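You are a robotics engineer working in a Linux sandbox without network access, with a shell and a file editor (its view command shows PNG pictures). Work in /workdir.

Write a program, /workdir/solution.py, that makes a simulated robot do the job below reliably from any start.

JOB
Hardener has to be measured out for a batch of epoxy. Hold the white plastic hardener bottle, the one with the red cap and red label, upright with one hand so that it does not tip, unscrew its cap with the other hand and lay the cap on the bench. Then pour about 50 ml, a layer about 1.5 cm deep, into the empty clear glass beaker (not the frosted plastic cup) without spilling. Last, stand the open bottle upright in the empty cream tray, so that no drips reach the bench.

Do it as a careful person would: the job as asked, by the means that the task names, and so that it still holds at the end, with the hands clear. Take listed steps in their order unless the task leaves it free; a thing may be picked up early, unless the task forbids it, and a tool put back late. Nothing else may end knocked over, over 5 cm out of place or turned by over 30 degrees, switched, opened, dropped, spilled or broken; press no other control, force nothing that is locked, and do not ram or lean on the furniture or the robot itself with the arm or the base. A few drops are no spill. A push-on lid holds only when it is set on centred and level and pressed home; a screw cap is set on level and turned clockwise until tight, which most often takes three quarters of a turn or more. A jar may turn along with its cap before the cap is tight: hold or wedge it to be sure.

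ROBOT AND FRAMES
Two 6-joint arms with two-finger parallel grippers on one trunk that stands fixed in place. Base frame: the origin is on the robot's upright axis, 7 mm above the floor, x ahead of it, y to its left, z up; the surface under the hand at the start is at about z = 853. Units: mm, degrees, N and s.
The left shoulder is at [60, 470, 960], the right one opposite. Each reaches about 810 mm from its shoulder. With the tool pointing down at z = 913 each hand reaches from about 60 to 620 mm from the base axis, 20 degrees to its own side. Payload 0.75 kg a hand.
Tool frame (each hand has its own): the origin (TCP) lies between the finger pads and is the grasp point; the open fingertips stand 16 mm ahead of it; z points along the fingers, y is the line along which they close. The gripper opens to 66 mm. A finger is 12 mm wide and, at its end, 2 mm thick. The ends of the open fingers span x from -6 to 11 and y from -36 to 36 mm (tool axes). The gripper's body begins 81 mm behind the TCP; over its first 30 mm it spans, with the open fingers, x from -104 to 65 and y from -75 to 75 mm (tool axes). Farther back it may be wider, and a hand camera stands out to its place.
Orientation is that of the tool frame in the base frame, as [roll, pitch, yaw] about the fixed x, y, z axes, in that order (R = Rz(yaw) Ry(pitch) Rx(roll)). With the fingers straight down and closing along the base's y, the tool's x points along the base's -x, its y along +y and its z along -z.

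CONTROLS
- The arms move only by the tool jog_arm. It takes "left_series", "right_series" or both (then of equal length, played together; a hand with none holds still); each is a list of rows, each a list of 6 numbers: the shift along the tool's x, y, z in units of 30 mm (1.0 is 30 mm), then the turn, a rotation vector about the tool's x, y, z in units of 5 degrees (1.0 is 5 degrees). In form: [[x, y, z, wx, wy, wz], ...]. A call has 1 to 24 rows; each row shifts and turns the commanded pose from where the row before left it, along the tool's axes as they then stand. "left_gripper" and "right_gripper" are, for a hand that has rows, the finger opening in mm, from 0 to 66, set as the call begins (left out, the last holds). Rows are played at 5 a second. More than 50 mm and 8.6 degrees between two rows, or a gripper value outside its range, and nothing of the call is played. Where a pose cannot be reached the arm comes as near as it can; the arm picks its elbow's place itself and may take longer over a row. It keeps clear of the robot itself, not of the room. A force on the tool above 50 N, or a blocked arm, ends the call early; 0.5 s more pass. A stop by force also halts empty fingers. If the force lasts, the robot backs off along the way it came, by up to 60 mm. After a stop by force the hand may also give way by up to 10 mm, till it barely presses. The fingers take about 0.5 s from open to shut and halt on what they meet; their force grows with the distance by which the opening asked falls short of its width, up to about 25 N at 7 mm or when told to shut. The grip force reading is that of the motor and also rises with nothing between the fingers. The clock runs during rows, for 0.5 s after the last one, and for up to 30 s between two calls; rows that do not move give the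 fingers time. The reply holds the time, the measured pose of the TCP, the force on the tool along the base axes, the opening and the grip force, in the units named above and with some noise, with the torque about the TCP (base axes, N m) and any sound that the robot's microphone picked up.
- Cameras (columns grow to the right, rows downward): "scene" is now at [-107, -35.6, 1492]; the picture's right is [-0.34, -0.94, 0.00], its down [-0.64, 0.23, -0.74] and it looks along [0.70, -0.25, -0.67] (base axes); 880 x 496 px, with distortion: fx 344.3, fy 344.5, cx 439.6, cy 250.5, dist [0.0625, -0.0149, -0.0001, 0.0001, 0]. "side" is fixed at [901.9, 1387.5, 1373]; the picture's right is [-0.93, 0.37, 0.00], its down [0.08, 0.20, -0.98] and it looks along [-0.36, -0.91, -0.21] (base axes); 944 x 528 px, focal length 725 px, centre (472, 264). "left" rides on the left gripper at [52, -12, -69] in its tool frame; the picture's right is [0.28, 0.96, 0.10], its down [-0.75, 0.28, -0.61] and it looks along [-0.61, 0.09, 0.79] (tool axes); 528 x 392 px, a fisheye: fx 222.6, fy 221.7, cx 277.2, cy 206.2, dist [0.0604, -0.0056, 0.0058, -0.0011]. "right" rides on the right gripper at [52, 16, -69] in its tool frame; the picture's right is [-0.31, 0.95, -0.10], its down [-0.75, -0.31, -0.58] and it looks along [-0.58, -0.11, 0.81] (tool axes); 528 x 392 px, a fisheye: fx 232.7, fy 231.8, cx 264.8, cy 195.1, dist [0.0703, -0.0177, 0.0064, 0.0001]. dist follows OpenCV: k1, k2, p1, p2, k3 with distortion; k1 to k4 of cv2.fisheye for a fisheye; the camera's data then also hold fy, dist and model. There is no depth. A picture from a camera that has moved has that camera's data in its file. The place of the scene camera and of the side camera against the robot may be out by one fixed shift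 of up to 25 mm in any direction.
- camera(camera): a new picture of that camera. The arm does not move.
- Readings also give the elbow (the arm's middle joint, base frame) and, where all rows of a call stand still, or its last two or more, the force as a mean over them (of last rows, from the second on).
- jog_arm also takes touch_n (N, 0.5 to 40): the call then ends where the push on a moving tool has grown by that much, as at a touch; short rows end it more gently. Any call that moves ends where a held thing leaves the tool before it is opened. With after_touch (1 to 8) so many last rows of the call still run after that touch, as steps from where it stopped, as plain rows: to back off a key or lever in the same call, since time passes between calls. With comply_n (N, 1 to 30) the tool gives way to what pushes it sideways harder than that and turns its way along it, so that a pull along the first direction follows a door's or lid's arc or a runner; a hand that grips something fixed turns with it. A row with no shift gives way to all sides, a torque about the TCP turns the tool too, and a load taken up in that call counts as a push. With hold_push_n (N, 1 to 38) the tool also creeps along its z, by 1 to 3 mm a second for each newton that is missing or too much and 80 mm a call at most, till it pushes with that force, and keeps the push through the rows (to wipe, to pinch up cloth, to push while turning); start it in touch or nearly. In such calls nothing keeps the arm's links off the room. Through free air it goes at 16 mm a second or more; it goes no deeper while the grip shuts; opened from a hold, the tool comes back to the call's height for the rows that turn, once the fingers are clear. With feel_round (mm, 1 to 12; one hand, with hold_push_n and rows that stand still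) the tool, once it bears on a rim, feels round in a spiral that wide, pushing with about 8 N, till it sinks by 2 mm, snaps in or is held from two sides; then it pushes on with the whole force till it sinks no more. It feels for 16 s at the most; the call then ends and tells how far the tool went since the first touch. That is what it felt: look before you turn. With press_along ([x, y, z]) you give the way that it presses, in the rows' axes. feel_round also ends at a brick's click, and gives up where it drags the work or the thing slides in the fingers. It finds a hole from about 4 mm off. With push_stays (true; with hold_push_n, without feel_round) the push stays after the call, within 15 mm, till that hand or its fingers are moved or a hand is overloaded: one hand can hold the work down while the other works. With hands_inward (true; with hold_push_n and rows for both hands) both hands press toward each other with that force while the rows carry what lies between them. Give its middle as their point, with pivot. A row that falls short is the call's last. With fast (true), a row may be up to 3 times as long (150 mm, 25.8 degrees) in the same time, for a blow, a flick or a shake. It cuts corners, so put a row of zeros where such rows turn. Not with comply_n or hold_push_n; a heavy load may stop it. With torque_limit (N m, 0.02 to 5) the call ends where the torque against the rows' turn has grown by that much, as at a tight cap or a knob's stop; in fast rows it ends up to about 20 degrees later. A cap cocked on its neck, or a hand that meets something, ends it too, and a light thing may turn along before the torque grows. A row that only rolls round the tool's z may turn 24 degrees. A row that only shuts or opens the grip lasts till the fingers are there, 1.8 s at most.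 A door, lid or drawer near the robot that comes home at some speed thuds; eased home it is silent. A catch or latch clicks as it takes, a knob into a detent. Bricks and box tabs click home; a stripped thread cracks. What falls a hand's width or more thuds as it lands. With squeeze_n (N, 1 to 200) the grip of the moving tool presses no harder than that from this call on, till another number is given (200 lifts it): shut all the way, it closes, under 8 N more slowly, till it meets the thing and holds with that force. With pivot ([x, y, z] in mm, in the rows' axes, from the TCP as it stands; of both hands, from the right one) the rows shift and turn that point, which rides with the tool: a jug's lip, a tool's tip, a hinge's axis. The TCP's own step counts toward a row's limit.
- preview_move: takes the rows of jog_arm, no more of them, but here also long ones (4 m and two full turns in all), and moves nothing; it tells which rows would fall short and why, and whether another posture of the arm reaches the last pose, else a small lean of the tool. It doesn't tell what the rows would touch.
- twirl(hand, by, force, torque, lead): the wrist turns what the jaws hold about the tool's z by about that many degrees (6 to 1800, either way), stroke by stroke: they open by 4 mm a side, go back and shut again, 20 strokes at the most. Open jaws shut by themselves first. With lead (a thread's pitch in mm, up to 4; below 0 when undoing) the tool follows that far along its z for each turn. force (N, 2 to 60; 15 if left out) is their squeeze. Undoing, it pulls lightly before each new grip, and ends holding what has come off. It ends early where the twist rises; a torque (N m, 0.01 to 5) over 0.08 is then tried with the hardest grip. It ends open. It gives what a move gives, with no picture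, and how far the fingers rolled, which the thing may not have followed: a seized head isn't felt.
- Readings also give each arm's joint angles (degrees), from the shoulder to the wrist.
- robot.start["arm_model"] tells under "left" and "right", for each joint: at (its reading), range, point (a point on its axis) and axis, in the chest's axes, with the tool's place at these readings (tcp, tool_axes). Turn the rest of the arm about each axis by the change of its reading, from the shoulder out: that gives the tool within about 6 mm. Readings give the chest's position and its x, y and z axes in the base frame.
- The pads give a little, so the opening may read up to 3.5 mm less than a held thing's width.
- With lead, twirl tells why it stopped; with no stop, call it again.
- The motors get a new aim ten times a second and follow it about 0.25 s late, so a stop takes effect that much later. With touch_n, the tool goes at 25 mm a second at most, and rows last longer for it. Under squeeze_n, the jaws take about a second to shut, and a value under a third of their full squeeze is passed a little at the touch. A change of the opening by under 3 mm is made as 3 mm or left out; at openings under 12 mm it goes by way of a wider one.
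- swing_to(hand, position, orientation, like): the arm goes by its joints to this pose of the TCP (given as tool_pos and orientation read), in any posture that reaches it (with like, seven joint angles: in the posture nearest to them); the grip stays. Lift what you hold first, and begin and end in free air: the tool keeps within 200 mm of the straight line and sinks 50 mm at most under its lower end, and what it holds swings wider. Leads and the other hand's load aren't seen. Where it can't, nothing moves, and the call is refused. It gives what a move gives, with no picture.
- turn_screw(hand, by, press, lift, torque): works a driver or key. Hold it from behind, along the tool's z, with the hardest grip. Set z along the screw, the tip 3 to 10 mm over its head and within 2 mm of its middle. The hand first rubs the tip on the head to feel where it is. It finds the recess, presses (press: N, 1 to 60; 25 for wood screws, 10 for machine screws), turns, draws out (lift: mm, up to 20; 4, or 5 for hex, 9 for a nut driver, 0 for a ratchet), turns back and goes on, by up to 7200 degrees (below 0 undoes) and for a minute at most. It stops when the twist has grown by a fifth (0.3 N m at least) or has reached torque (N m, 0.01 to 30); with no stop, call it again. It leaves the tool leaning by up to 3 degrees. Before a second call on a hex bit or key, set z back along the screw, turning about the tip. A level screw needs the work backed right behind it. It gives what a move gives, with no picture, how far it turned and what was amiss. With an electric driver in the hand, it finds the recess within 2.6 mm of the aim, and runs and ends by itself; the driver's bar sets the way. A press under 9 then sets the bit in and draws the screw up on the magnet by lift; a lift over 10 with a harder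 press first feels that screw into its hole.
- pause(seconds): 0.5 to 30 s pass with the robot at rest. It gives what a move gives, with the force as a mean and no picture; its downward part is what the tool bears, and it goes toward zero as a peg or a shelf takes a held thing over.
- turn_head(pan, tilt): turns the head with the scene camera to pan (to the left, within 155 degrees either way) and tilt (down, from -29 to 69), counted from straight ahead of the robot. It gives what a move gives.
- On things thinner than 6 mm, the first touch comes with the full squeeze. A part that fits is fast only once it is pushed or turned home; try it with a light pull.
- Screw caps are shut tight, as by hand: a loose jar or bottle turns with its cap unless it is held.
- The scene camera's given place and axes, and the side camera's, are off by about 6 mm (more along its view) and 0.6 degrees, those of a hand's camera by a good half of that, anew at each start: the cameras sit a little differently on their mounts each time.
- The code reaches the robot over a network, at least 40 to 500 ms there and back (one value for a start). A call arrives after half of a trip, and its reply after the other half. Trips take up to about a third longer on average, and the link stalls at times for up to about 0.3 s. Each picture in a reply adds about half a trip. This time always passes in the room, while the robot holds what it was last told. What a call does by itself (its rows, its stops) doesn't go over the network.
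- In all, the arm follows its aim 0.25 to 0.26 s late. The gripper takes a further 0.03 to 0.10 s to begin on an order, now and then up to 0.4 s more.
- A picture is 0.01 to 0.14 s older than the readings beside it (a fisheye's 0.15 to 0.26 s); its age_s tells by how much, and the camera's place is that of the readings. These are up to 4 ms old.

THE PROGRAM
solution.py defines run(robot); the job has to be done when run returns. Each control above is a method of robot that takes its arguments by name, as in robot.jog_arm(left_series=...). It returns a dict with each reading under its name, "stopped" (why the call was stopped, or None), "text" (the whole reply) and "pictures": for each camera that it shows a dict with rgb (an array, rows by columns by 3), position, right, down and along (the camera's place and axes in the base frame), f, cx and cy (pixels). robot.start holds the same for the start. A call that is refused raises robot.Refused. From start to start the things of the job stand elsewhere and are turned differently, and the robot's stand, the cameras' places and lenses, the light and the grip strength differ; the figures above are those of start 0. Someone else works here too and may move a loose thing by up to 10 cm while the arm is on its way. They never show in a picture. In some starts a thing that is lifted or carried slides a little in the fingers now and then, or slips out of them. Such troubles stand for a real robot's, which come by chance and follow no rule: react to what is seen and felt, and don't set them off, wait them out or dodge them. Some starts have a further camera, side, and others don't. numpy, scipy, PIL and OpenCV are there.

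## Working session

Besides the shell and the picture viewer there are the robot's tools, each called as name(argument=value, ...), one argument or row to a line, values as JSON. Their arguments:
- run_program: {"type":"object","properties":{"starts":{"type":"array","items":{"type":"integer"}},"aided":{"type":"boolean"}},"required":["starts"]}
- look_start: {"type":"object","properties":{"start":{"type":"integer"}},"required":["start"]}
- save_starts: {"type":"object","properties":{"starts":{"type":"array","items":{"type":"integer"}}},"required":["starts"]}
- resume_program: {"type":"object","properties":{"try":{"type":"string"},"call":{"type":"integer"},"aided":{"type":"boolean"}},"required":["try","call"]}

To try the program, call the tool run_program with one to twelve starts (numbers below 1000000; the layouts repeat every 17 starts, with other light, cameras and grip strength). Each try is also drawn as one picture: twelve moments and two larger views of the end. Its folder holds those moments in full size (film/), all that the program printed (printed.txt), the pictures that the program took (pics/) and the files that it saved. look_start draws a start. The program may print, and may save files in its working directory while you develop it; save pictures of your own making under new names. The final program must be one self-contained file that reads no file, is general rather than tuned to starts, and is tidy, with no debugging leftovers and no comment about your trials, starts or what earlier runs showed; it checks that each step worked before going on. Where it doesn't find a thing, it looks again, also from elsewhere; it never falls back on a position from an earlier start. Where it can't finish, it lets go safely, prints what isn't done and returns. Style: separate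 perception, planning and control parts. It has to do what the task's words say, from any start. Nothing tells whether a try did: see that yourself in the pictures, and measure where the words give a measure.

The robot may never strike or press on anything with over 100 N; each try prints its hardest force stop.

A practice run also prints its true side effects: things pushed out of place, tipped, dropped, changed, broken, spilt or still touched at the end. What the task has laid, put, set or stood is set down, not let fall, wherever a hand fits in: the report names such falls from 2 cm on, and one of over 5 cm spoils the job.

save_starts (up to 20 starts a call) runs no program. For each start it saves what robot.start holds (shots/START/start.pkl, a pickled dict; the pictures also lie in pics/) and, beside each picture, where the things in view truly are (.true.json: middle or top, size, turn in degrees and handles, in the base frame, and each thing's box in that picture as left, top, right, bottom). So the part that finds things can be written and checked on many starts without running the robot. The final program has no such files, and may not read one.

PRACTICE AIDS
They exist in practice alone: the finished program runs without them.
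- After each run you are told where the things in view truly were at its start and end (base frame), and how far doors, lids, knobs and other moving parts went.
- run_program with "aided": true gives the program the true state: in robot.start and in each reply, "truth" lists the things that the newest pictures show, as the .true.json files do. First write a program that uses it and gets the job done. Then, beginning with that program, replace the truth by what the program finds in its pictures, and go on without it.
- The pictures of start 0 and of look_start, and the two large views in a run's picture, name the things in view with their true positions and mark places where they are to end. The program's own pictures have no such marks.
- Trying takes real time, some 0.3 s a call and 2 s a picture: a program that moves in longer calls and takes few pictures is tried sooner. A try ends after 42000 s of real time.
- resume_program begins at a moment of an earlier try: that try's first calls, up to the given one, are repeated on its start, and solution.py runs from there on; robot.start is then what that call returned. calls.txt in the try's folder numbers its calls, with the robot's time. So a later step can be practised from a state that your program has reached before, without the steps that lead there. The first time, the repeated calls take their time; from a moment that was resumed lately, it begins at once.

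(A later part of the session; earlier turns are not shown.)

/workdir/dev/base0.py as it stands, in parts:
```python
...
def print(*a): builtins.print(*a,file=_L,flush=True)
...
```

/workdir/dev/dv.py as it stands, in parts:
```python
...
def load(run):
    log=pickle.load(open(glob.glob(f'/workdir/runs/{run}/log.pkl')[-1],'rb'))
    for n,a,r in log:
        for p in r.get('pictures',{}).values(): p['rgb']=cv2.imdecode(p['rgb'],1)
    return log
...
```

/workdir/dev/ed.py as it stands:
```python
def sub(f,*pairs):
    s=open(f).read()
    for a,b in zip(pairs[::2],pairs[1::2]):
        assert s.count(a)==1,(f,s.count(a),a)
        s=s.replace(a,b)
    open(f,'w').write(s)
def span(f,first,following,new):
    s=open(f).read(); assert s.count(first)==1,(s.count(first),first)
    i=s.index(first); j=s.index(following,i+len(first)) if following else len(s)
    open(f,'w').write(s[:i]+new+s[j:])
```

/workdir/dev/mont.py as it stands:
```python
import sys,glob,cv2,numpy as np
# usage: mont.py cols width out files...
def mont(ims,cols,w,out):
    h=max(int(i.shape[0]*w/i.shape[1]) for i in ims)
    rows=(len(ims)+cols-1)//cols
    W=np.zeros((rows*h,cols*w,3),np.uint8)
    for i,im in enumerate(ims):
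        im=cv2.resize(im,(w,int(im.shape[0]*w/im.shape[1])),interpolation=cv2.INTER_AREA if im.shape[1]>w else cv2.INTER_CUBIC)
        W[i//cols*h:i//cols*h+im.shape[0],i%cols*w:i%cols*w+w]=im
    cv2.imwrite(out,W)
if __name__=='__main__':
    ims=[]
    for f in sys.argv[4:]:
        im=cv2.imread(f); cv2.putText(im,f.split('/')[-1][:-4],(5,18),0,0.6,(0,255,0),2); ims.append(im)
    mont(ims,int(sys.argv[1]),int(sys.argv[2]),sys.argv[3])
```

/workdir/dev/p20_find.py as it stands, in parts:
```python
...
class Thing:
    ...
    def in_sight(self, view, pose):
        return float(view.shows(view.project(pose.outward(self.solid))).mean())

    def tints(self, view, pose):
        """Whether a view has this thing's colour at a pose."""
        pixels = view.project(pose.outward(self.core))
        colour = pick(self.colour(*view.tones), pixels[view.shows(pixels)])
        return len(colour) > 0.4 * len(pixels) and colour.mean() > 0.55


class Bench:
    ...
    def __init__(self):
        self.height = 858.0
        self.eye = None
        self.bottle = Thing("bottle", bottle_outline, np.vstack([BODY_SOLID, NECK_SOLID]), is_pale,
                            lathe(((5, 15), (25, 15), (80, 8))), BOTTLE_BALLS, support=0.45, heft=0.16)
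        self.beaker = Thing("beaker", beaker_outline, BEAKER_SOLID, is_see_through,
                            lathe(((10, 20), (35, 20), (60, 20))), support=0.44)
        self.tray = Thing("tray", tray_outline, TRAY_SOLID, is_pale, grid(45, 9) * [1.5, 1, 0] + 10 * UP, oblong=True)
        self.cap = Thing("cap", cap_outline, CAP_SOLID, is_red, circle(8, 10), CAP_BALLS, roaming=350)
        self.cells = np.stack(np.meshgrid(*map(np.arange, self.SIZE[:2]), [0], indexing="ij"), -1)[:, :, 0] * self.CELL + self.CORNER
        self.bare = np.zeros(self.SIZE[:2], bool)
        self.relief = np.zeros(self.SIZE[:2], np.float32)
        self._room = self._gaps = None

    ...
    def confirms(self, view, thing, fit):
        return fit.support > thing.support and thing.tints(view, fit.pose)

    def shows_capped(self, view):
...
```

```bash
cd /workdir/dev; cat p60_job.py; cat tk2.py; cat /tmp/s.py; cat final.sh build.sh
```

```text
# ======================================================================================
# The job
# ======================================================================================

HEAD_VIEWS = ((0, 48), (22, 52), (-22, 52), (0, 62))  # (pan, tilt)
BODY_WIDTHS, TOP_WIDTHS = (50.0, 62.0), (22.0, 38.0)  # of a grip on the bottle's body, and on its cap or neck
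WANTED_DEPTH = 15.0
TILT_BACK = 6.0  # ends the flow
ATTEMPTS = 12


class Job:
    """The steps of the job. After a setback the hands back off, look again and go on from what is done."""

    def __init__(self, robot):
        self.rig, self.bench = Rig(robot), Bench()
        self.left, self.right = Arm(self.rig, "left", BODY_WIDTHS), Arm(self.rig, "right", TOP_WIDTHS)
        self.arms = self.left, self.right
        self.planner = Planner(self.bench, *self.arms)
        self.depth = 0.0  # of the hardener in the beaker
        self.opened = self.cap_laid = self.cap_lost = False

    @property
    def poured(self):
        return self.depth > WANTED_DEPTH - 1.6

    @property
    def in_tray(self):
        bottle, tray = self.bench.bottle, self.bench.tray
        if not (bottle.pose and bottle.seen):
            return False
        return bool(np.all(abs(tray.pose.inward(bottle.pose.place)[:2]) < TRAY_HALF - BOTTLE_RADIUS + 3))

    # ---- Looking

    def look(self, arm=None):
        """The view of a hand's camera, or else of the head's."""
        view = arm.look() if arm else View(self.rig.picture("scene"))
        return self.bench.relate(view, np.vstack([other.balls() for other in self.arms if other is not arm]))

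    def loads(self):
        return np.vstack([NO_BALLS] + [arm.load_pose.carry(arm.load.balls) for arm in self.arms if arm.carries])

    def track(self, view, things):
        """Tells if any of the things has moved."""
        view.hidden |= view.cover_balls(self.loads(), 6)
        return max(self.bench.track(view, thing) for thing in things) > 10

    def chart(self, view):
        self.bench.chart(view, view.cover_balls(np.vstack([self.left.balls(), self.right.balls(), self.loads()]), 35))

    def head_views(self):
        for pan, tilt in HEAD_VIEWS:
            self.rig.do("turn_head", pan=pan, tilt=tilt)
            yield self.look()

    def other_views(self, thing):
        if self.right.distance(thing.pose) < 450 and not self.right.load:
            yield self.look(self.right)
        yield from self.head_views()

    def survey(self):
        """Find the things, and learn where the hands are in relation to them."""
        for arm in self.arms:
            calibrated = arm.calibrate_camera()
            arm.swing(PARKED[arm.hand])
            if not calibrated:
                arm.calibrate_camera()
        for view in self.head_views():
            if self.bench.discover(view):
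                self.chart(view)
                for arm in self.arms:
                    arm.register(self.bench.things, 60)
                return
        raise Trouble("the bottle, the beaker and the tray are not all to be seen")

    def review(self, needed=None):
        """Look at everything again, from elsewhere too if the needed thing does not show. Tells if anything moved."""
        view = self.look()
        changed = self.track(view, self.bench.things)
        if needed and not needed.seen:
            for other in self.other_views(needed):
                changed |= self.track(other, [needed])
                if needed.seen:
                    break
            else:
                raise Trouble(f"the {needed.name} is not to be seen")
        self.chart(view)
        return changed

    def expect_no_change(self, needed=None):
        if self.review(needed):
            raise Trouble("something on the bench has been moved")

    def home_in(self, arm, thing, limit):
        if not arm.register([thing], limit):
            raise Trouble(f"the {arm.hand} hand does not see the {thing.name} where it was")

    def locate_bottle(self):
        """See how the bottle lies in the left hand, and from two other sides where it is."""
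        arm, balls = self.left, np.vstack([self.left.balls(), self.right.balls()])
        arm.inspect()
        views = [view.hide_before(arm.pose.place, balls) for view in (View(self.rig.picture("scene")), self.right.look())]
        if not arm.observe(views, 35):
            raise Trouble("the bottle does not show where the left hand should have it")

    # ---- Handling

    def grasp(self, arm, thing):
        arm.grip(0, squeeze=6)
        arm.pinch()
        arm.load, arm.held = thing, arm.pose.inverse() @ thing.pose
        arm.inspect()
        dbg('held', arm.read('gripper_width'), *truth())

    def carry(self, arm, corners):
        """Take the load along a way in short stages, and see after each that the load and the bench are as planned."""
        planned = arm.held.carry(arm.load.balls)
        arm.load.pose = None
        for stage in [corners[1], *through(corners[1:], 80)]:
            arm.settle(stage, pace=12, tolerance=10)
            if not arm.holds:
                raise Trouble(f"the {arm.load.name} has slipped out")
            arm.inspect()
            if np.linalg.norm(arm.held.carry(arm.load.balls) - planned, axis=1).max() > 12:
                raise Trouble(f"the {arm.load.name} has slid in the fingers")
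            self.expect_no_change()
        dbg('carried', arm.load_pose.place, arm.pose.place - corners[-1].place, arm.joints, *truth())

    def put_down(self, arm, place):
        thing = arm.load
        arm.set_down(place)
        thing.pose = Pose([*arm.load_pose.place[:2], place[2]])
        dbg('set down', thing.name, thing.pose.place, *truth())
        if thing is self.bench.cap:
            arm.move(arm.pose.shifted(1.5 * UP), learn=False)  # the fingertips must not scrape the bench as they open
        self.withdraw(arm)
        self.review(thing)
        dbg('left', thing.name, thing.pose.place, *truth())

    def deliver(self, arm, corners):
        place = (corners[-1] @ arm.held).place
        self.carry(arm, corners[:-1])
        self.put_down(arm, place)

    def withdraw(self, arm):
        """Let go, and park the hand."""
        arm.load = arm.held = None
        if arm.distance(PARKED[arm.hand]) > 50:
            arm.grip(OPEN)
            if arm.pose.place[2] < self.bench.height + OVERHEAD + 15:
                way = [drawn_back(arm.pose, *step) for step in RETREAT] if arm is self.left else self.planner.ascent(arm.pose)
                arm.move(*way, pace=10)
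            arm.swing(PARKED[arm.hand])

    # ---- Opening

    def reach_cap(self, thing, grip):
        """Bring the open fingers down around the cap, steering by the thing that it is on, or by itself."""
        arm = self.right
        hover, above = self.planner.ascent(grip)
        arm.swing(above)
        self.expect_no_change()
        arm.register(self.bench.things, 35)
        for pose, limit in ((hover, 20), (backed_off(grip, 20), 10), (grip, 8)):
            arm.settle(pose)
            self.home_in(arm, thing, limit)
        if arm.distance(grip) > 1.5:
            arm.settle(grip)

    def fetch_bottle(self):
        """Take the bottle by its top to where the hands can work on it, unless it stands there."""
        arm, bottle = self.right, self.bench.bottle
        self.review(bottle)
        place = self.planner.workplace(not self.opened)
        if np.linalg.norm(place - bottle.pose.place) > 1:
            dbg('relocate', bottle.pose.place, place)
            grip, goal = self.planner.fetching(place)
            self.reach_cap(bottle, grip)
            self.grasp(arm, bottle)
            self.deliver(arm, cheapest([self.planner.route(arm, standing(arm.held, place, goal.axes))], "to carry the bottle"))

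    def hold_bottle(self):
        arm, bottle, grip = self.left, self.bench.bottle, self.planner.hold()
        above, *stops, _ = (drawn_back(grip, *step) for step in APPROACH)
        arm.swing(Pose(drawn_back(above, 60, 10).place, hand_axes(bearing(grip.z), 50)))
        arm.register(self.bench.things, 35)
        arm.swing(above)
        for pose, limit in zip(stops, (22, 10, 8)):
            self.expect_no_change()
            arm.settle(pose, tolerance=limit / 6)
            self.home_in(arm, bottle, limit)
        arm.settle(stops[-1])
        arm.move(grip, pace=8)
        self.home_in(arm, bottle, 8)
        if arm.distance(grip) > 2.5:
            arm.settle(grip, tolerance=2.5)
        self.grasp(arm, bottle)

    def take_bottle(self):
        if not self.left.load:
            self.fetch_bottle()
            self.hold_bottle()

    def mark_opened(self, opened):
        self.opened, self.cap_lost = opened, False
        self.bench.bottle.shape = partial(bottle_outline, capped=not opened)

    def unscrew(self):
        arm = self.right
        self.reach_cap(self.bench.bottle, self.planner.unscrewing())
        arm.relax()
        for stroke in range(6):
            if stroke:
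                arm.grip(2 * CAP_RADIUS + 12)
                arm.roll(STROKE, 22.5)
            arm.pinch()
            arm.roll(-STROKE, 15)
            dbg('  stroke', arm.read('gripper_width'), *truth())
            if arm.read("gripper_width") < 2 * CAP_RADIUS - 5:
                raise Trouble("the fingers have slipped off the cap")
        seat, foot = arm.pose, self.left.load_pose
        arm.load, arm.held = self.bench.cap, seat.inverse() @ Pose(seat.place - (CAP_HEIGHT - 2) * UP)
        self.mark_opened(True)
        arm.move(seat.shifted(CAP_LIFT * UP), pace=4, learn=False)
        self.left.inspect()
        dbg('lift', arm.pose.place - seat.place, self.left.load_pose.place - foot.place, arm.read('gripper_width'), *truth())
        if not arm.holds or (arm.pose.place - seat.place - self.left.load_pose.place + foot.place)[2] < CAP_LIFT / 2:
            arm.move(seat, pace=5, learn=False)
            arm.grip(OPEN)
            raise Trouble("the cap has not come off")
        arm.settle(seat.shifted(CAP_LIFT * UP), tolerance=4)

    def lay_cap(self):
        arm, cap = self.right, self.bench.cap
        if not arm.load:
            self.cap_lost = True  # a cap that has slipped out stays where it lies if it cannot be picked up
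            self.review(cap)
            self.reach_cap(cap, self.planner.retrieving())
            self.grasp(arm, cap)
            self.cap_lost = False
        self.deliver(arm, self.planner.resting(arm))
        self.cap_laid = True

    # ---- Pouring

    def keep_watch(self, watch):
        """Bring the right hand's camera down beside the beaker."""
        arm = self.right
        arm.swing(watch.shifted(WATCH_RISE * UP))
        for rise in (WATCH_RISE / 2, 0):
            self.expect_no_change(self.bench.beaker)
            arm.register(self.bench.things, 20)
            arm.settle(watch.shifted(rise * UP), pace=15, tolerance=4)
        self.expect_no_change(self.bench.beaker)

    def aim_mouth(self, axes, tilt, rise):
        """Put the hand where the lip will be over the beaker, as the cameras show the two."""
        arm, beaker = self.left, self.bench.beaker
        for _ in range(5):
            self.locate_bottle()
            goal = rolled(pouring_station(arm.held, beaker.pose.place, axes), tilt).shifted(rise * UP)
            dbg('aim', arm.pose.place - goal.place, 'rel', arm.load_pose.outward(74 * UP) - beaker.pose.place, *truth())
            if arm.distance(goal) < 4 + rise / 4:
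                return
            arm.settle(goal, pace=8, tolerance=2.5)
            self.expect_no_change(beaker)
        raise Trouble("the bottle's mouth does not come to rest over the beaker")

    def dose(self, gauge, tilt):
        """Tilt the bottle by sips, each when the last has run out, until the layer is deep enough. Tells the tilt."""
        history, sipped = [], -np.inf
        while tilt < LAST_TILT and len(history) < 150:
            now, self.depth = self.rig.time, gauge.read(self.right.look())
            then, earlier = next(((t, d) for t, d in reversed(history) if t < now - 1.0), (now - 1.0, self.depth))
            history.append((now, self.depth))
            rise, missing = max(0.0, self.depth - earlier) / (now - then), WANTED_DEPTH - self.depth
            dbg('   dose', now, round(tilt, 1), round(self.left.joints[5], 2), round(self.depth, 2), round(rise, 2))
            if missing - 0.7 * rise < 0.8:
                break
            if self.depth and (now - sipped < 1.5 or missing < 7 * rise):
                self.rig.do("pause", seconds=0.5)
                continue
            if not self.depth:
                self.expect_no_change(self.bench.beaker)
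            step = min(tilt_step(tilt, np.clip(missing, 4, 8) if self.depth else 15), 4)
            self.left.roll(step, 2)
            tilt, sipped = tilt + step, self.rig.time
        return tilt

    def pour(self):
        arm = self.left
        self.review()
        corners, watch = self.planner.pouring()
        self.carry(arm, corners)
        self.keep_watch(watch)
        arm.roll(DRY_TILT, 4)
        self.aim_mouth(corners[-1].axes, DRY_TILT, DRY_RISE)
        gauge = Gauge(self.right.look(), self.bench.beaker.pose.place, self.depth)
        dbg('GAUGE', mark_gauge(self))
        arm.roll(AIM_TILT - DRY_TILT, 2)
        self.aim_mouth(corners[-1].axes, AIM_TILT, 0)
        tilt = AIM_TILT
        for top_up in range(3):
            if top_up:
                arm.roll(TILT_BACK - 1.5, 2)
                tilt += TILT_BACK - 1.5
            try:
                tilt = self.dose(gauge, tilt) - TILT_BACK
            finally:
                arm.roll(-TILT_BACK, 6)
            self.rig.do("pause", seconds=2)
            self.depth = gauge.read(self.right.look())
            dbg('POURED', self.depth, tilt)
            if self.poured:
                break
        self.raise_bottle()
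        if not self.poured:
            raise Trouble("too little has run into the beaker")

    def raise_bottle(self):
        """Lift the tilted bottle clear of the beaker and turn it upright, with the other hand out of its way."""
        arm = self.left
        arm.move(rolled(arm.pose.shifted(DRY_RISE * UP), -TILT_BACK), pace=6)
        self.withdraw(self.right)
        arm.move(arm.pose.shifted((STATION_RISE - DRY_RISE) * UP), pace=12)
        arm.roll((bearing(UP @ arm.pose.axes) - bearing(arm.held.z) + 180) % 360 - 180, 5)

    # ---- Putting away

    def stand_in_tray(self):
        arm, bench = self.left, self.bench
        self.review()
        corners = self.planner.tray_route()
        place = (corners[-1] @ arm.held).place - TRAY_HOVER * UP
        self.right.swing(self.planner.lookout(corners))
        self.right.register(bench.things, 25)
        self.carry(arm, corners)
        self.expect_no_change(bench.tray)
        self.locate_bottle()
        dbg('tray place', bench.tray.pose.inward(place), 'now', bench.tray.pose.inward(arm.load_pose.place), *truth())
        self.put_down(arm, place)
        self.withdraw(self.right)
        if not self.in_tray:
            raise Trouble("the bottle does not stand in the tray")

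    # ---- The whole

    def back_off(self, afresh):
        """Free the hands and see how things stand. The open bottle stays in a sound grip unless the work begins afresh."""
        left, right, bench = self.left, self.right, self.bench
        for arm in self.arms:
            if arm.carries and (not arm.holds or arm.load_pose.place[2] < bench.height + 8):
                arm.load.pose = bench.below(arm.load_pose)
        if left.carries and angle_between(left.load_pose.z, UP) > 30:
            self.raise_bottle()
        for arm in (right, left):
            if not arm.carries:
                self.withdraw(arm)
        view = next(self.head_views())
        self.track(view, bench.things)
        if bench.bottle.pose and bench.bottle.seen and not self.cap_laid and not right.carries and bench.shows_capped(view):
            self.mark_opened(False)
            bench.cap.pose = None
        self.chart(view)
        if right.load is bench.bottle:
            self.deliver(right, self.planner.resting(right))
        if left.carries and (afresh or not self.poured and is_askew(left.held)):
            self.deliver(left, self.planner.resting(left))
        if left.carries and not (bench.tray if self.poured else bench.beaker).seen:
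            self.carry(left, self.planner.resting(left, BEAKER_HEIGHT + 30))

    def work(self):
        if not self.bench.tray.pose:
            self.survey()
            dbg('#', checkpoint(self), *truth())
        if not self.opened:
            self.take_bottle()
            self.unscrew()
            dbg('#', checkpoint(self))
        if not (self.cap_laid or self.cap_lost):
            self.lay_cap()
            dbg('#', checkpoint(self))
        if not self.poured:
            self.take_bottle()
            self.pour()
            dbg('#', checkpoint(self))
        if not self.in_tray:
            self.take_bottle()
            self.stand_in_tray()

    def give_up(self):
        self.back_off(afresh=True)
        if self.right.carries:
            self.lay_cap()

    def report(self):
        steps = {"the cap is not unscrewed": self.opened, "the cap is not seen on the bench": self.cap_laid and self.bench.cap.seen,
                 "the 50 ml are not poured": self.poured, "the bottle does not stand in the tray": self.in_tray}
        undone = [text for text, done in steps.items() if not done]
        print("Not done: " + "; ".join(undone) + "." if undone else "Done.", f"The hardener stands {self.depth:.1f} mm deep.")


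def run(robot):
    job, setbacks = Job(robot), []
    dbg('#', restore(job))
    while len(setbacks) < ATTEMPTS:
        try:
            if setbacks:
                job.back_off(afresh=setbacks[-2:] == 2 * setbacks[-1:])
            job.work()
            break
        except Trouble as trouble:
            dbg('SETBACK', len(REC.log), trouble, *truth())
            dbg('#', checkpoint(job, True))
            print("Setback:", trouble)
            setbacks.append(str(trouble))
    else:
        try:
            job.give_up()
        except Trouble as trouble:
            print("The hands could not be cleared:", trouble)
    job.report()
from dv import *
import dv
msgs=[]; dv.dbg=lambda *a: msgs.append(a)
def cases(run):
    log=pickle.load(open(f'/workdir/runs/{run}/log.pkl','rb')); last=None
    for c in pickle.load(open(f'/tmp/trk/{run}.pkl','rb')):
        if not last or last[0]!=c['i']:
            p=log[c['i']][2]['pictures']['scene']; B=Bench(); B.height=c['height']
            v=B.relate(View(dict(p,rgb=cv2.imdecode(p['rgb'],1))),NO_BALLS); v.hidden=np.unpackbits(c['hidden'])[:v.hidden.size].reshape(v.hidden.shape)>0
            last=c['i'],B,v
        _,B,v=last; t=getattr(B,c['name']); t.pose=Pose(*c['pose']); t.usual_support=c['usual']
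        if t is B.bottle: t.shape=partial(bottle_outline,capped=c['capped'])
        yield c,B,v,t
if __name__=='__main__':
  for run in sys.argv[1:]:
    res=[]; prev={}
    for c,B,v,t in cases(run):
        s=t.in_sight(v,t.pose)
        if t.name=='cap' or abs(prev.get(t.name,9)-s)<0.02: continue
        prev[t.name]=s
        f=fit_pose([v],t.shape,t.pose,t.freedom)
        fits=[]; B.confirms=lambda view,thing,fit:(fits.append(fit),False)[1]
        B.search(v,t,t.pose.place,t.roaming)
        cand=[]
        for g in fits[-5:]:
            if np.linalg.norm(g.pose.place-t.pose.place)>10 and g.support>0.33:
                cand.append((g.support,t.in_sight(v,g.pose),bool(t.tints(v,g.pose)),(g.pose.place-t.pose.place)[:2],overlay(v,[(t.shape,g.pose)],3,25,f'{run[-2:]} {c["i"]} {g.support:.2f} {t.in_sight(v,g.pose):.2f}')))
        res.append((run,c['i'],t.name,s,f.support,np.linalg.norm(f.steps),bool(t.tints(v,t.pose)),t.usual_support,cand))
    pickle.dump(res,open(f'/tmp/trk/res_{run}.pkl','wb'))
from dv import *
R=[r for f in sorted(glob.glob('/tmp/trk/res_*')) for r in pickle.load(open(f,'rb'))]
for name in ('beaker','tray','bottle'):
    T=np.array([(r[3],r[4],r[6],r[4]/r[7]) for r in R if r[2]==name])
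    print(name,'usual',sorted({round(r[7],2) for r in R if r[2]==name}))
    for lo,hi in ((0,.15),(.15,.3),(.3,.5),(.5,.7),(.7,.9),(.9,1.01)):
        t=T[(T[:,0]>=lo)&(T[:,0]<hi)]
        if len(t): print('  sight',lo,hi,len(t),'support pct',np.percentile(t[:,1],[0,10,50,90]).round(2).tolist(),'tints',t[:,2].mean().round(2))
    C=sorted([(c[0],r,c) for r in R if r[2]==name for c in r[8] if c[2]],key=lambda x:-x[0])
    for _,r,c in C[:14]: print('   false',r[0][-2:],r[1],'stay %.2f sight %.2f'%(r[4],r[3]),'cand %.2f sight %.2f'%c[:2],c[3])
    if name=='beaker': mont([c[4] for _,r,c in C[:15]],5,300,'/tmp/a.png')
#!/bin/bash
cd /workdir/dev; cat p[0-9][0-9]_*.py | grep -v '^ *dbg(' > ../solution.py; python3 -m py_compile ../solution.py; grep -n "dbg\|truth\|REC" ../solution.py
#!/bin/bash
cd /workdir/dev; cat p[0-9][0-9]_*.py $1 x_common.py rec.py > ../solution.py; python3 -m py_compile ../solution.py
```

```bash
cd /workdir/dev; cat > /tmp/s2.py <<'E'
from dv import *
R=[r for f in sorted(glob.glob('/tmp/trk/res_*')) for r in pickle.load(open(f,'rb'))]
print(len(R), sorted({r[0] for r in R}))
for name,sup in (('beaker',.44),('tray',.55),('bottle',.45)):
    C=[]
    for r in R:
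        if r[2]!=name: continue
        stay=r[4] if r[5]<1.5 else 0
        seen=stay>0.3 and r[3]>0.3
        if seen and stay>=max(sup,.8*r[7]): continue
        for c in r[8]:
            if c[2] and c[0]>sup-0.04: C.append((c[0]*c[1],stay,r,c))
    C.sort(key=lambda x:-x[0])
    print(name)
    for p,stay,r,c in C[:12]: print('   false',r[0][-2:],r[1],'stay %.2f (%.2f) sight %.2f tints %d'%(stay,r[4],r[3],r[6]),'cand %.2f sight %.2f prod %.2f'%(c[0],c[1],p),'alarm' if c[0]>sup and p>stay*r[3]+.1 else '')
E
./py /tmp/s2.py; grep -h "track beaker" /workdir/runs/*01[5-8]*/dev.txt | awk '{print}' | grep -v "\[ *-\?[0-2]\.[0-9 ]* *-\?[0-2]\." | head -40; ls /workdir/runs | tail -30
```

```text
531 ['018_start65', '018_start74', '018_start77', '018_start78', '018_start79', '018_start80', '018_start81', '018_start82', '018_start83', '018_start84', '018_start85', '018_start86']
beaker
   false 65 103 stay 0.43 (0.43) sight 0.56 tints 1 cand 0.47 sight 0.68 prod 0.32 
   false 79 13 stay 0.40 (0.40) sight 0.57 tints 1 cand 0.47 sight 0.38 prod 0.18 
tray
   false 80 144 stay 0.94 (0.94) sight 0.25 tints 1 cand 0.94 sight 0.31 prod 0.29 
   false 80 144 stay 0.94 (0.94) sight 0.25 tints 1 cand 0.88 sight 0.30 prod 0.27 
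bottle
   false 84 256 stay 0.00 (0.52) sight 1.00 tints 1 cand 0.52 sight 1.00 prod 0.52 alarm
  track beaker 0.32 [4.4 0.3 0. ] sight 0.61 True
  track beaker 0.82 [-4.3 -0.2  0. ] sight 0.72 True
  track beaker 0.37 [4.1 0.2 0. ] sight 0.34 True
  track beaker 0.6 [-4.3  0.2  0. ] sight 0.74 True
  track beaker 0.65 [ 58.7 -26.4   0. ] sight 1.0 True
  track beaker 0.63 [62.6 12.1  0. ] sight 1.0 True
  track beaker 0.38 [-3.6  1.   0. ] sight 0.51 True
  track beaker 0.64 [ 3.5 -0.8  0. ] sight 0.74 True
  track beaker 0.4 [-4.2  1.1  0. ] sight 0.5 True
  track beaker 0.48 [ 3.7 -1.2  0. ] sight 0.81 True
  track beaker 0.55 [ 0.5 -4.   0. ] sight 1.0 True
  track beaker 0.21 [ 3.7 -0.8  0. ] sight 0.5 False
  track beaker 0.27 [ 3.2 -1.3  0. ] sight 0.28 False
  track beaker 0.37 [-4.3  1.3  0. ] sight 0.42 True
  track beaker 0.48 [ 3.7 -2.2  0. ] sight 0.78 True
  track beaker 0.57 [44.6 87.   0. ] sight 1.0 True
  track beaker 0.09 [-6.   0.2  0. ] sight 1.0 False
  track beaker 0.14 [-6.9 -4.8  0. ] sight 1.0 False
  track beaker 0.13 [-10.9   0.1   0. ] sight 1.0 False
  track beaker 0.12 [-5.2 -2.8  0. ] sight 1.0 False
  track beaker 0.09 [ 7.6 -1.9  0. ] sight 1.0 False
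  track beaker 0.69 [ 19.1 -86.4   0. ] sight 1.0 True
015_start59
015_start60
015_start61
015_start62
015_start63
016_start61
017_start65
017_start66
017_start67
017_start68
017_start69
017_start70
017_start71
017_start72
017_start73
017_start74
017_start75
017_start76
018_start65
018_start74
018_start77
018_start78
018_start79
018_start80
018_start81
018_start82
018_start83
018_start84
018_start85
018_start86
```

```bash
cd /workdir/dev; grep -l "sight 1.0 False" /workdir/runs/*/dev.txt; for f in $(grep -l "sight 1.0 False" /workdir/runs/01[5-8]*/dev.txt); do echo $f; grep -n -B6 -A14 "sight 1.0 False" $f | grep -v "^[0-9]*-SAG" | cut -c1-230 | head -70; done; grep -n "set down bottle\|left bottle\|track bottle\|tray place" /workdir/runs/018_start84/dev.txt | tail -5 | cut -c1-300
```

```text
/workdir/runs/015_start55/dev.txt
/workdir/runs/015_start57/dev.txt
/workdir/runs/015_start58/dev.txt
/workdir/runs/018_start82/dev.txt
/workdir/runs/018_start83/dev.txt
/workdir/runs/015_start55/dev.txt
78-  search bottle [(0.59, [398.0, -149.0, 876.0], True), (0.19, [518.0, -301.0, 876.0], False), (0.15, [349.0, -132.0, 876.0], False), (0.15, [491.0, -172.0, 876.0], False), (0.17, [509.0, -69.0, 876.0], False)]
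79-  track bottle 0.59 [0.2 0.3 0. ] sight 1.0 True
80-  track beaker 0.64 [-0.  0.  0.] sight 1.0 True
81-  track tray 0.83 [-0.1 -0.1  0. ] sight 1.0 True
82-  track doubt cap 0.19 [ 2.6 -1.5] sight 1.0
83-  search cap [(0.32, [562.0, -191.0, 876.0], False), (0.4, [562.0, -195.0, 876.0], False), (0.38, [545.0, -185.0, 876.0], False), (0.36, [547.0, -196.0, 876.0], False), (0.18, [437.0, -152.0, 876.0], False)]
84:  track cap 0.19 [ 7.8 -4.6  0. ] sight 1.0 False
85-  track bottle 0.67 [0.4 0.8 0. ] sight 1.0 True
86-  track beaker 0.65 [-0.1  0.   0. ] sight 1.0 True
87-  track tray 0.84 [-0.1 -0.2  0. ] sight 1.0 True
88-  plan to work on the bottle 0.4
89-  plan to hold the bottle 0.4
90-  learn left 0.63 moved [-0.1  0.8  2.4] [1.  0.3 0. ] chi 1.4
91-  track bottle 0.68 [0.3 0.6 0. ] sight 0.82 True
92-  track beaker 0.59 [ 1.8 -0.7  0. ] sight 0.36 True
93-  track tray 0.82 [ 0.2 -0.3  0. ] sight 0.73 True
95-  settle left 0 [-0.2 -0.1 -0.4] [-0.2  0.   0.1] q [-67.   32.9  98.6 -30.  -33.5  18.1]
96-  learn left 0.62 moved [ 0.3 -1.9 -1.8] [-0.9 -0.3 -0.1] chi 0.8
97-  track bottle 0.65 [0.4 0.8 0. ] sight 0.95 True
98-  track beaker 0.65 [ 0. -0.  0.] sight 1.0 True
/workdir/runs/015_start57/dev.txt
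431-  settle left 3 [-12.    6.4  35.2] [-0.3 -1.4  0.2] q [-16.7  38.4  71.4  82.3 -38.3 -67.3]
432-SETBACK 279 the bottle has slipped out | T b [640.0, 160.0, 935.0] yaw 163.0 tilt 0 foot 861.0 cap [413.0, -289.0, 865.0] 2.0 0 intray [29.5  6.4  4. ]
433-# STATE 278 t=355.9
435-  track doubt bottle 0.41 [-3.5 -1. ] sight 1.0
436-  search bottle [(0.42, [649.0, 160.0, 861.0], False), (0.21, [585.0, 157.0, 861.0], False), (0.12, [727.0, 177.0, 861.0], False), (0.07, [612.0, 104.0, 861.0], False), (0.07, [612.0, 104.0, 861.0], False)]
437:  track bottle 0.41 [-10.4  -3.    0. ] sight 1.0 False
438-  track beaker 0.56 [ 0.6 -0.   0. ] sight 1.0 True
439-  track tray 0.74 [-0.5  0.1  0. ] sight 1.0 True
440-  track cap 0.87 [0.1 0.1 0. ] sight 1.0 True
441-  track doubt bottle 0.42 [-3.5 -1. ] sight 1.0
442-  search bottle [(0.44, [649.0, 160.0, 861.0], False), (0.19, [586.0, 147.0, 861.0], False), (0.13, [784.0, 192.0, 861.0], False), (0.07, [612.0, 103.0, 861.0], False), (0.07, [612.0, 103.0, 861.0], False)]
443:  track bottle 0.42 [-10.4  -3.    0. ] sight 1.0 False
444-  track beaker 0.56 [ 0.6 -0.   0. ] sight 1.0 True
445-  track tray 0.74 [-0.5  0.2  0. ] sight 1.0 True
446-  track cap 0.87 [-0.  0.  0.] sight 1.0 True
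447-  track doubt bottle 0.41 [-3.5 -1. ] sight 1.0
448-  search bottle [(0.43, [649.0, 160.0, 861.0], False), (0.22, [586.0, 157.0, 861.0], False), (0.11, [725.0, 176.0, 861.0], False), (0.07, [612.0, 103.0, 861.0], False), (0.07, [612.0, 103.0, 861.0], False)]
449:  track bottle 0.41 [-10.4  -3.    0. ] sight 1.0 False
450-  track doubt bottle 0.48 [-3.6 -2.4] sight 1.0
451-  search bottle [(0.49, [649.0, 156.0, 861.0], True), (0.23, [586.0, 147.0, 861.0], False), (0.14, [729.0, 166.0, 861.0], False), (0.2, [678.0, 97.0, 861.0], False), (0.09, [605.0, 99.0, 861.0], False)]
452-  track bottle 0.49 [-12.1  -7.7   0. ] sight 1.0 True
453-  plan to work on the bottle 7.3
454-  plan to hold the bottle 7.3
455-  learn left 0.47 moved [-4.3  3.8  1.6] [ 1.  -0.9  0.9] chi 3.1
456-  track doubt bottle 0.49 [-0.1 -0.1] sight 0.97
457-  search bottle [(0.49, [649.0, 155.0, 861.0], True), (0.25, [585.0, 147.0, 861.0], False), (0.13, [729.0, 169.0, 861.0], False), (0.2, [679.0, 97.0, 861.0], False), (0.1, [633.0, 212.0, 861.0], False)]
458-  track bottle 0.49 [-0.4 -0.3  0. ] sight 0.97 True
459-  track beaker 0.55 [ 0.5 -4.   0. ] sight 1.0 True
460-  track tray 0.75 [-0.7 -3.4  0. ] sight 1.0 True
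461-  track cap 0.84 [ 0.8 -3.8  0. ] sight 1.0 True
463-  settle left 0 [ 1.7  0.3 -0.3] [ 0.4 -0.1  0.4] q [-15.7  31.  102.8  50.3 -42.5 -31.8]
/workdir/runs/015_start58/dev.txt
96-  search bottle [(0.58, [387.0, -91.0, 858.0], True), (0.16, [341.0, -83.0, 858.0], False), (0.18, [455.0, -108.0, 858.0], False), (0.15, [508.0, -168.0, 858.0], False), (0.11, [528.0, 7.0, 858.0], False)]
97-  track bottle 0.57 [-3.2  2.1  0. ] sight 1.0 True
98-  track beaker 0.67 [0. 0. 0.] sight 1.0 True
99-  track tray 0.87 [-0.1  0.1  0. ] sight 1.0 True
100-  track doubt cap 0.0 [0. 0.] sight 1.0
101-  search cap [(0.38, [536.0, -124.0, 858.0], False), (0.25, [447.0, -113.0, 858.0], False), (0.25, [449.0, -92.0, 858.0], False), (0.13, [184.0, -458.0, 858.0], False), (0.37, [645.0, 117.0, 858.0], False)]
102:  track cap 0.0 [0. 0. 0.] sight 1.0 False
103-  track bottle 0.72 [ 0.3 -0.3  0. ] sight 1.0 True
104-  track beaker 0.66 [0. 0. 0.] sight 1.0 True
105-  track tray 0.87 [-0.1  0.   0. ] sight 1.0 True
106-  plan to work on the bottle 1.9
107-  plan to hold the bottle 0.1
108-  learn left 0.75 moved [ 2.6 -0.  -2.5] [ 0.7  0.8 -0. ] chi 1.8
109-  track bottle 0.72 [ 0.2 -0.1  0. ] sight 0.95 True
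110-  track doubt beaker 0.45 [0.6 0.1] sight 0.4
111-  search beaker [(0.2, [523.0, 168.0, 858.0], False), (0.15, [335.0, 98.0, 858.0], False), (0.2, [345.0, 207.0, 858.0], False), (0.11, [288.0, 205.0, 858.0], False), (0.11, [347.0, 271.0, 858.0], False)]
112-  track beaker 0.45 [1.8 0.4 0. ] sight 0.4 True
113-  track tray 0.93 [-0.6 -0.6  0. ] sight 0.34 True
115-  settle left 0 [-1.4 -0.7 -0.7] [-0.   0.1 -0.3] q [-67.2  26.4 112.1 -28.7 -42.   14.6]
116-  learn left 0.59 moved [ 0.9 -1.2  3.3] [-0.2 -0.3  0.1] chi 0.7
/workdir/runs/018_start82/dev.txt
391-     down -6.0 [ 0.9 -0.3  6.2] [3.1, -1.6, 9.0]
393-set down bottle [568.5 243.2 863.3] | T b [549.0, 249.0, 937.0] yaw 118.0 tilt 1 foot 862.0 cap [418.0, -274.0, 866.0] -109.0 0 intray [32.6 -0.6  5. ]
395-  track doubt bottle 0.43 [-0.4  1.7] sight 1.0
396-  search bottle [(0.42, [567.0, 249.0, 863.0], False), (0.15, [502.0, 233.0, 863.0], False), (0.13, [578.0, 194.0, 863.0], False), (0.14, [623.0, 281.0, 863.0], False), (0.19, [693.0, 305.0, 863.0], False)]
397:  track bottle 0.43 [-1.3  5.1  0. ] sight 1.0 False
398-  track beaker 0.66 [0.5 0.1 0. ] sight 1.0 True
399-  track tray 0.83 [ 1.  -0.7  0. ] sight 1.0 True
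400-  track cap 0.83 [ 0.2 -0.2  0. ] sight 1.0 True
401-  track doubt bottle 0.42 [-0.4  1.6] sight 1.0
402-  search bottle [(0.42, [567.0, 248.0, 863.0], False), (0.15, [502.0, 233.0, 863.0], False), (0.14, [577.0, 195.0, 863.0], False), (0.14, [624.0, 281.0, 863.0], False), (0.18, [693.0, 306.0, 863.0], False)]
403:  track bottle 0.42 [-1.3  4.9  0. ] sight 1.0 False
404-  track doubt bottle 0.47 [-0.5  1.9] sight 1.0
405-  search bottle [(0.46, [567.0, 249.0, 863.0], True), (0.14, [504.0, 240.0, 863.0], False), (0.13, [638.0, 275.0, 863.0], False), (0.1, [591.0, 197.0, 863.0], False), (0.14, [699.0, 301.0, 863.0], False)]
406-  track bottle 0.46 [-1.3  5.9  0. ] sight 1.0 True
407-left bottle [567.1 249.1 863.3] | T b [550.0, 249.0, 936.0] yaw 118.0 tilt 0 foot 862.0 cap [418.0, -274.0, 866.0] -109.0 0 intray [31.9 -1.2  4. ]
/workdir/runs/018_start83/dev.txt
250-  track cap 0.78 [0.1 0.  0. ] sight 1.0 True
251-  learn right 0.67 moved [-2.3  0.2  0.4] [ 0.  -0.1 -0.3] chi 0.9
253-  settle right 0 [ 0.4 -0.2  0.8] [-0.  -0.2 -0. ] q [63.  21.7 85.1  4.1 33.5 -3.1]
254-  track doubt beaker 0.09 [-2.   0.1] sight 1.0
255-  search beaker [(0.05, [455.0, 217.0, 855.0], False), (0.11, [490.0, 80.0, 855.0], False), (0.11, [381.0, 80.0, 855.0], False), (0.17, [315.0, 122.0, 855.0], False), (0.12, [426.0, 155.0, 855.0], False)]
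256:  track beaker 0.09 [-6.   0.2  0. ] sight 1.0 False
257-  track tray 0.92 [-0.   0.5  0. ] sight 1.0 True
258-  track cap 0.82 [0. 0. 0.] sight 1.0 True
259-  track doubt beaker 0.13 [-0.1 -1. ] sight 1.0
260-  search beaker [(0.37, [365.0, 74.0, 855.0], False), (0.2, [358.0, 171.0, 855.0], False), (0.22, [383.0, 8.0, 855.0], False), (0.17, [386.0, 234.0, 855.0], False), (0.16, [218.0, 249.0, 855.0], False)]
261:  track beaker 0.13 [-0.4 -2.9  0. ] sight 1.0 False
262-  track doubt beaker 0.14 [-2.3 -1.6] sight 1.0
263-  search beaker [(0.02, [454.0, 217.0, 855.0], False), (0.11, [490.0, 79.0, 855.0], False), (0.14, [391.0, 190.0, 855.0], False), (0.19, [375.0, 74.0, 855.0], False), (0.23, [456.0, 111.0, 855.0], False)]
264:  track beaker 0.14 [-6.9 -4.8  0. ] sight 1.0 False
265-  track doubt beaker 0.13 [-3.6  0. ] sight 1.0
266-  search beaker [(0.34, [459.0, 209.0, 855.0], False), (0.34, [457.0, 209.0, 855.0], False), (0.7, [363.0, 69.0, 855.0], False), (0.19, [451.0, 110.0, 855.0], False), (0.19, [322.0, 212.0, 855.0], False)]
267:  track beaker 0.13 [-10.9   0.1   0. ] sight 1.0 False
268-  track doubt beaker 0.12 [-1.7 -0.9] sight 1.0
269-  search beaker [(0.12, [468.0, 225.0, 855.0], False), (0.28, [458.0, 108.0, 855.0], False), (0.28, [458.0, 108.0, 855.0], False), (0.18, [334.0, 137.0, 855.0], False), (0.15, [387.0, 281.0, 855.0], False)]
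270:  track beaker 0.12 [-5.2 -2.8  0. ] sight 1.0 False
271-  track doubt beaker 0.09 [ 2.5 -0.6] sight 1.0
272-  search beaker [(0.19, [451.0, 108.0, 855.0], False), (0.19, [451.0, 108.0, 855.0], False), (0.26, [464.0, 217.0, 855.0], False), (0.19, [391.0, 80.0, 855.0], False), (0.16, [329.0, 128.0, 855.0], False)]
273:  track beaker 0.09 [ 7.6 -1.9  0. ] sight 1.0 False
274-SETBACK 171 the beaker is not to be seen | T b [418.0, 196.0, 1066.0] yaw -151.0 tilt 0 foot 992.0 cap [402.0, -261.0, 862.0] 2.0 0
275-# STATE 170 t=213.5
277-  track doubt beaker 0.09 [-2.2 -0.7] sight 1.0
278-  search beaker [(0.69, [364.0, 74.0, 855.0], True), (0.02, [455.0, 218.0, 855.0], False), (0.14, [397.0, 81.0, 855.0], False), (0.17, [391.0, 190.0, 855.0], False), (0.15, [392.0, 189.0, 855.0], False)]
279-  track beaker 0.69 [ 19.1 -86.4   0. ] sight 1.0 True
280-  track tray 0.93 [-0.1  0.3  0. ] sight 1.0 True
281-  track cap 0.8 [-0.1 -0.2  0. ] sight 1.0 True
282-  track beaker 0.67 [-0.1 -0.   0. ] sight 1.0 True
283-  track tray 0.95 [0.  0.2 0. ] sight 1.0 True
284-  track cap 0.78 [0.1 0.  0. ] sight 1.0 True
285-  plan to the beaker 3.6
286-  plan to watch the beaker 4.6
140:  track bottle 0.58 [0.8 0.  0. ] sight 0.55 True
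433:tray place [0. 0. 4.] now [-2.8 -8.5 55.3] | T b [597.0, 164.0, 976.0] yaw -14.0 tilt 1 foot 901.0 cap [370.0, -269.0, 860.0] 153.0 0 intray [-2.4 12.6 50. ]
446:set down bottle [603.1 164.7 869. ] | T b [589.0, 161.0, 931.0] yaw -15.0 tilt 4 foot 855.0 cap [370.0, -269.0, 860.0] 153.0 0 intray [-3.1  2.8  5. ]
450:  track bottle 0.52 [ 1.7 10.   0. ] sight 1.0 True
454:left bottle [604.8 174.7 869. ] | T b [591.0, 165.0, 930.0] yaw -14.0 tilt 0 foot 856.0 cap [370.0, -269.0, 860.0] 153.0 0 intray [-5.7  6.4  4. ]
```

```bash
cd /workdir/dev; mkdir -p old/e; cp p[0-9]*.py old/e/; cat > /tmp/e.py <<'E'
from ed import sub
sub('p20_find.py','''        return fit.support > thing.support and thing.tints(view, fit.pose)
''','''        """Whether a fit is the thing. A part of an outline is matched by chance more easily than the whole."""
        return fit.support * np.sqrt(thing.in_sight(view, fit.pose)) > thing.support and thing.tints(view, fit.pose)
''','BOTTLE_BALLS, support=0.45, heft=0.16)','BOTTLE_BALLS, support=0.38, heft=0.16)')
sub('p60_job.py','ATTEMPTS = 12','ATTEMPTS = 16','missing - 0.7 * rise < 0.8','missing - 0.7 * rise < 0.6')
E
./py /tmp/e.py; git diff --no-index --stat old/e . 2>/dev/null | grep "p[0-9]"; diff old/e/p20_find.py p20_find.py; diff old/e/p60_job.py p60_job.py; grep -h "  search bottle" /workdir/runs/01[5-8]*/dev.txt | python3 -c "
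import sys,ast
import numpy as np
first=[];second=[]
for l in sys.stdin:
    c=ast.literal_eval(l.split('bottle',1)[1].strip())
    c.sort(key=lambda x:-x[0])
    first.append(c[0][0])
    o=[x[0] for x in c if np.linalg.norm(np.subtract(x[1],c[0][1]))>25]
    second.append(max(o) if o else 0)
print(len(first),np.percentile(first,[0,5,10,25,50,90]),np.percentile(second,[50,90,99,100]))
print(sorted(first)[:30]); print(sorted(second)[-15:])
"; cat x_common.py; sed -n 1,60p rec.py
```

```text
65c65
<                             lathe(((5, 15), (25, 15), (80, 8))), BOTTLE_BALLS, support=0.45, heft=0.16)
---
>                             lathe(((5, 15), (25, 15), (80, 8))), BOTTLE_BALLS, support=0.38, heft=0.16)
97c97,98
<         return fit.support > thing.support and thing.tints(view, fit.pose)
---
>         """Whether a fit is the thing. A part of an outline is matched by chance more easily than the whole."""
>         return fit.support * np.sqrt(thing.in_sight(view, fit.pose)) > thing.support and thing.tints(view, fit.pose)
9c9
< ATTEMPTS = 12
---
> ATTEMPTS = 16
279c279
<             if missing - 0.7 * rise < 0.8:
---
>             if missing - 0.7 * rise < 0.6:
121 [0.18 0.43 0.45 0.51 0.58 0.73] [0.23  0.35  0.512 0.55 ]
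[0.18, 0.21, 0.22, 0.42, 0.42, 0.42, 0.43, 0.43, 0.43, 0.44, 0.45, 0.45, 0.45, 0.46, 0.46, 0.47, 0.47, 0.49, 0.49, 0.5, 0.5, 0.5, 0.5, 0.5, 0.5, 0.51, 0.51, 0.51, 0.51, 0.51]
[0.34, 0.34, 0.35, 0.35, 0.35, 0.35, 0.36, 0.37, 0.38, 0.41, 0.44, 0.47, 0.48, 0.52, 0.55]

def truth():
    T=REC.truth
    if not T: return []
    out=['| T']
    b=T.get('hardener bottle'); c=T.get('hardener bottle cap'); k=T.get('lab beaker'); y=T.get('finished tray')
    if b: out+=['b',b['centre'],'yaw',b['yaw'],'tilt',b['tilt'],'foot',b['foot_top_z'][0]]
    if c: out+=['cap',c['centre'],c['yaw'],c['tilt']]
    if b and k and b['tilt']>20: out+=['rel',np.array(b['centre'])-[*k['centre'][:2],k['foot_top_z'][0]]+2*level(k['yaw'])]
    if b and y:
        p=Pose([*y['centre'][:2],y['foot_top_z'][0]],turn([0,0,y['yaw']])).inward(b['centre'])-[0,0,74]
        if abs(p).max()<80: out+=['intray',p]
    return out
def _enc(v):
    if isinstance(v,Pose): return ('POSE',v.place,v.axes)
    return v
def _dec(v):
    return Pose(v[1],v[2]) if isinstance(v,tuple) and len(v)==3 and isinstance(v[0],str) and v[0]=='POSE' else v
def _objs(job): b=job.bench; return [job,job.left,job.right,b,b.bottle,b.beaker,b.tray,b.cap]
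def checkpoint(job,setback=False):
    import zlib,base64
    st=[{k:_enc(v) for k,v in o.__dict__.items() if not k.startswith('_') and k not in('cells','solid','core','support','heft','roaming','balls') and (v is None or isinstance(v,(Pose,np.ndarray,float,int,bool,np.bool_)))} for o in _objs(job)]
    for k,a in ((1,job.left),(2,job.right)): st[k]['load']=a.load and a.load.name
    st[0]['setback']=setback
    n=len(REC.log)-1+globals().get('BASE',0)
    open(f'state{n}.py','w').write(f'\nBASE={n}\nSTATE='+repr(base64.b64encode(zlib.compress(pickle.dumps(st))))+'\n')
    return f'STATE {n} t={job.rig.readings["time_s"]}'
def restore(job):
    import zlib,base64
    if 'STATE' in globals():
        for o,s in zip(_objs(job),pickle.loads(zlib.decompress(base64.b64decode(STATE)))):
            for k,v in s.items(): k in('in_tray','support') or setattr(o,k,_dec(v))
        job.mark_opened(job.opened)
        for a in job.arms: a.load=a.load and getattr(job.bench,a.load)
        if job.setback: job.back_off(False)
def mark_gauge(job):
    R=job.right; c=R.pose@R.mount@R.reading.inverse(); n=len(REC.log)-1
    pickle.dump(dict(corr=(c.place,c.axes),beaker=job.bench.beaker.pose.place,first=n,depth=job.depth),open(f'gauge{n}.pkl','wb')); return n


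# ---- development recorder ----
import builtins, pickle, traceback
_L = open('dev.txt', 'w')
def dbg(*a): builtins.print(*a, file=_L, flush=True)
np.set_printoptions(precision=1, suppress=True, linewidth=200)
class Rec:
    def __init__(s, r): s._r = r; s.start = r.start; s.Refused = r.Refused; s.log = [('start', {}, s.pack(r.start))]; s.truth = {}; s.note(r.start)
    def pack(s, r):
        r = dict(r); r['pictures'] = {c: dict(p, rgb=cv2.imencode('.png', p['rgb'])[1]) for c, p in r.get('pictures', {}).items()}; return r
    def note(s, r): s.truth.update({t['name']: t for t in r.get('truth') or []})
    def __getattr__(s, name):
        def f(**k):
            r = getattr(s._r, name)(**k); s.log.append((name, k, s.pack(r))); s.note(r)
            if r.get('stopped'): dbg('  STOP', len(s.log) - 1, name, r['stopped'])
            for key in r:
                if 'sound' in key or 'heard' in key: dbg('  SOUND', len(s.log) - 1, r[key])
            return r
        return f
_run = run
def run(robot):
    global REC
    REC = Rec(robot)
    try: _run(REC)
    except BaseException: dbg(traceback.format_exc()); raise
    finally: pickle.dump(REC.log, open('log.pkl', 'wb'))
```

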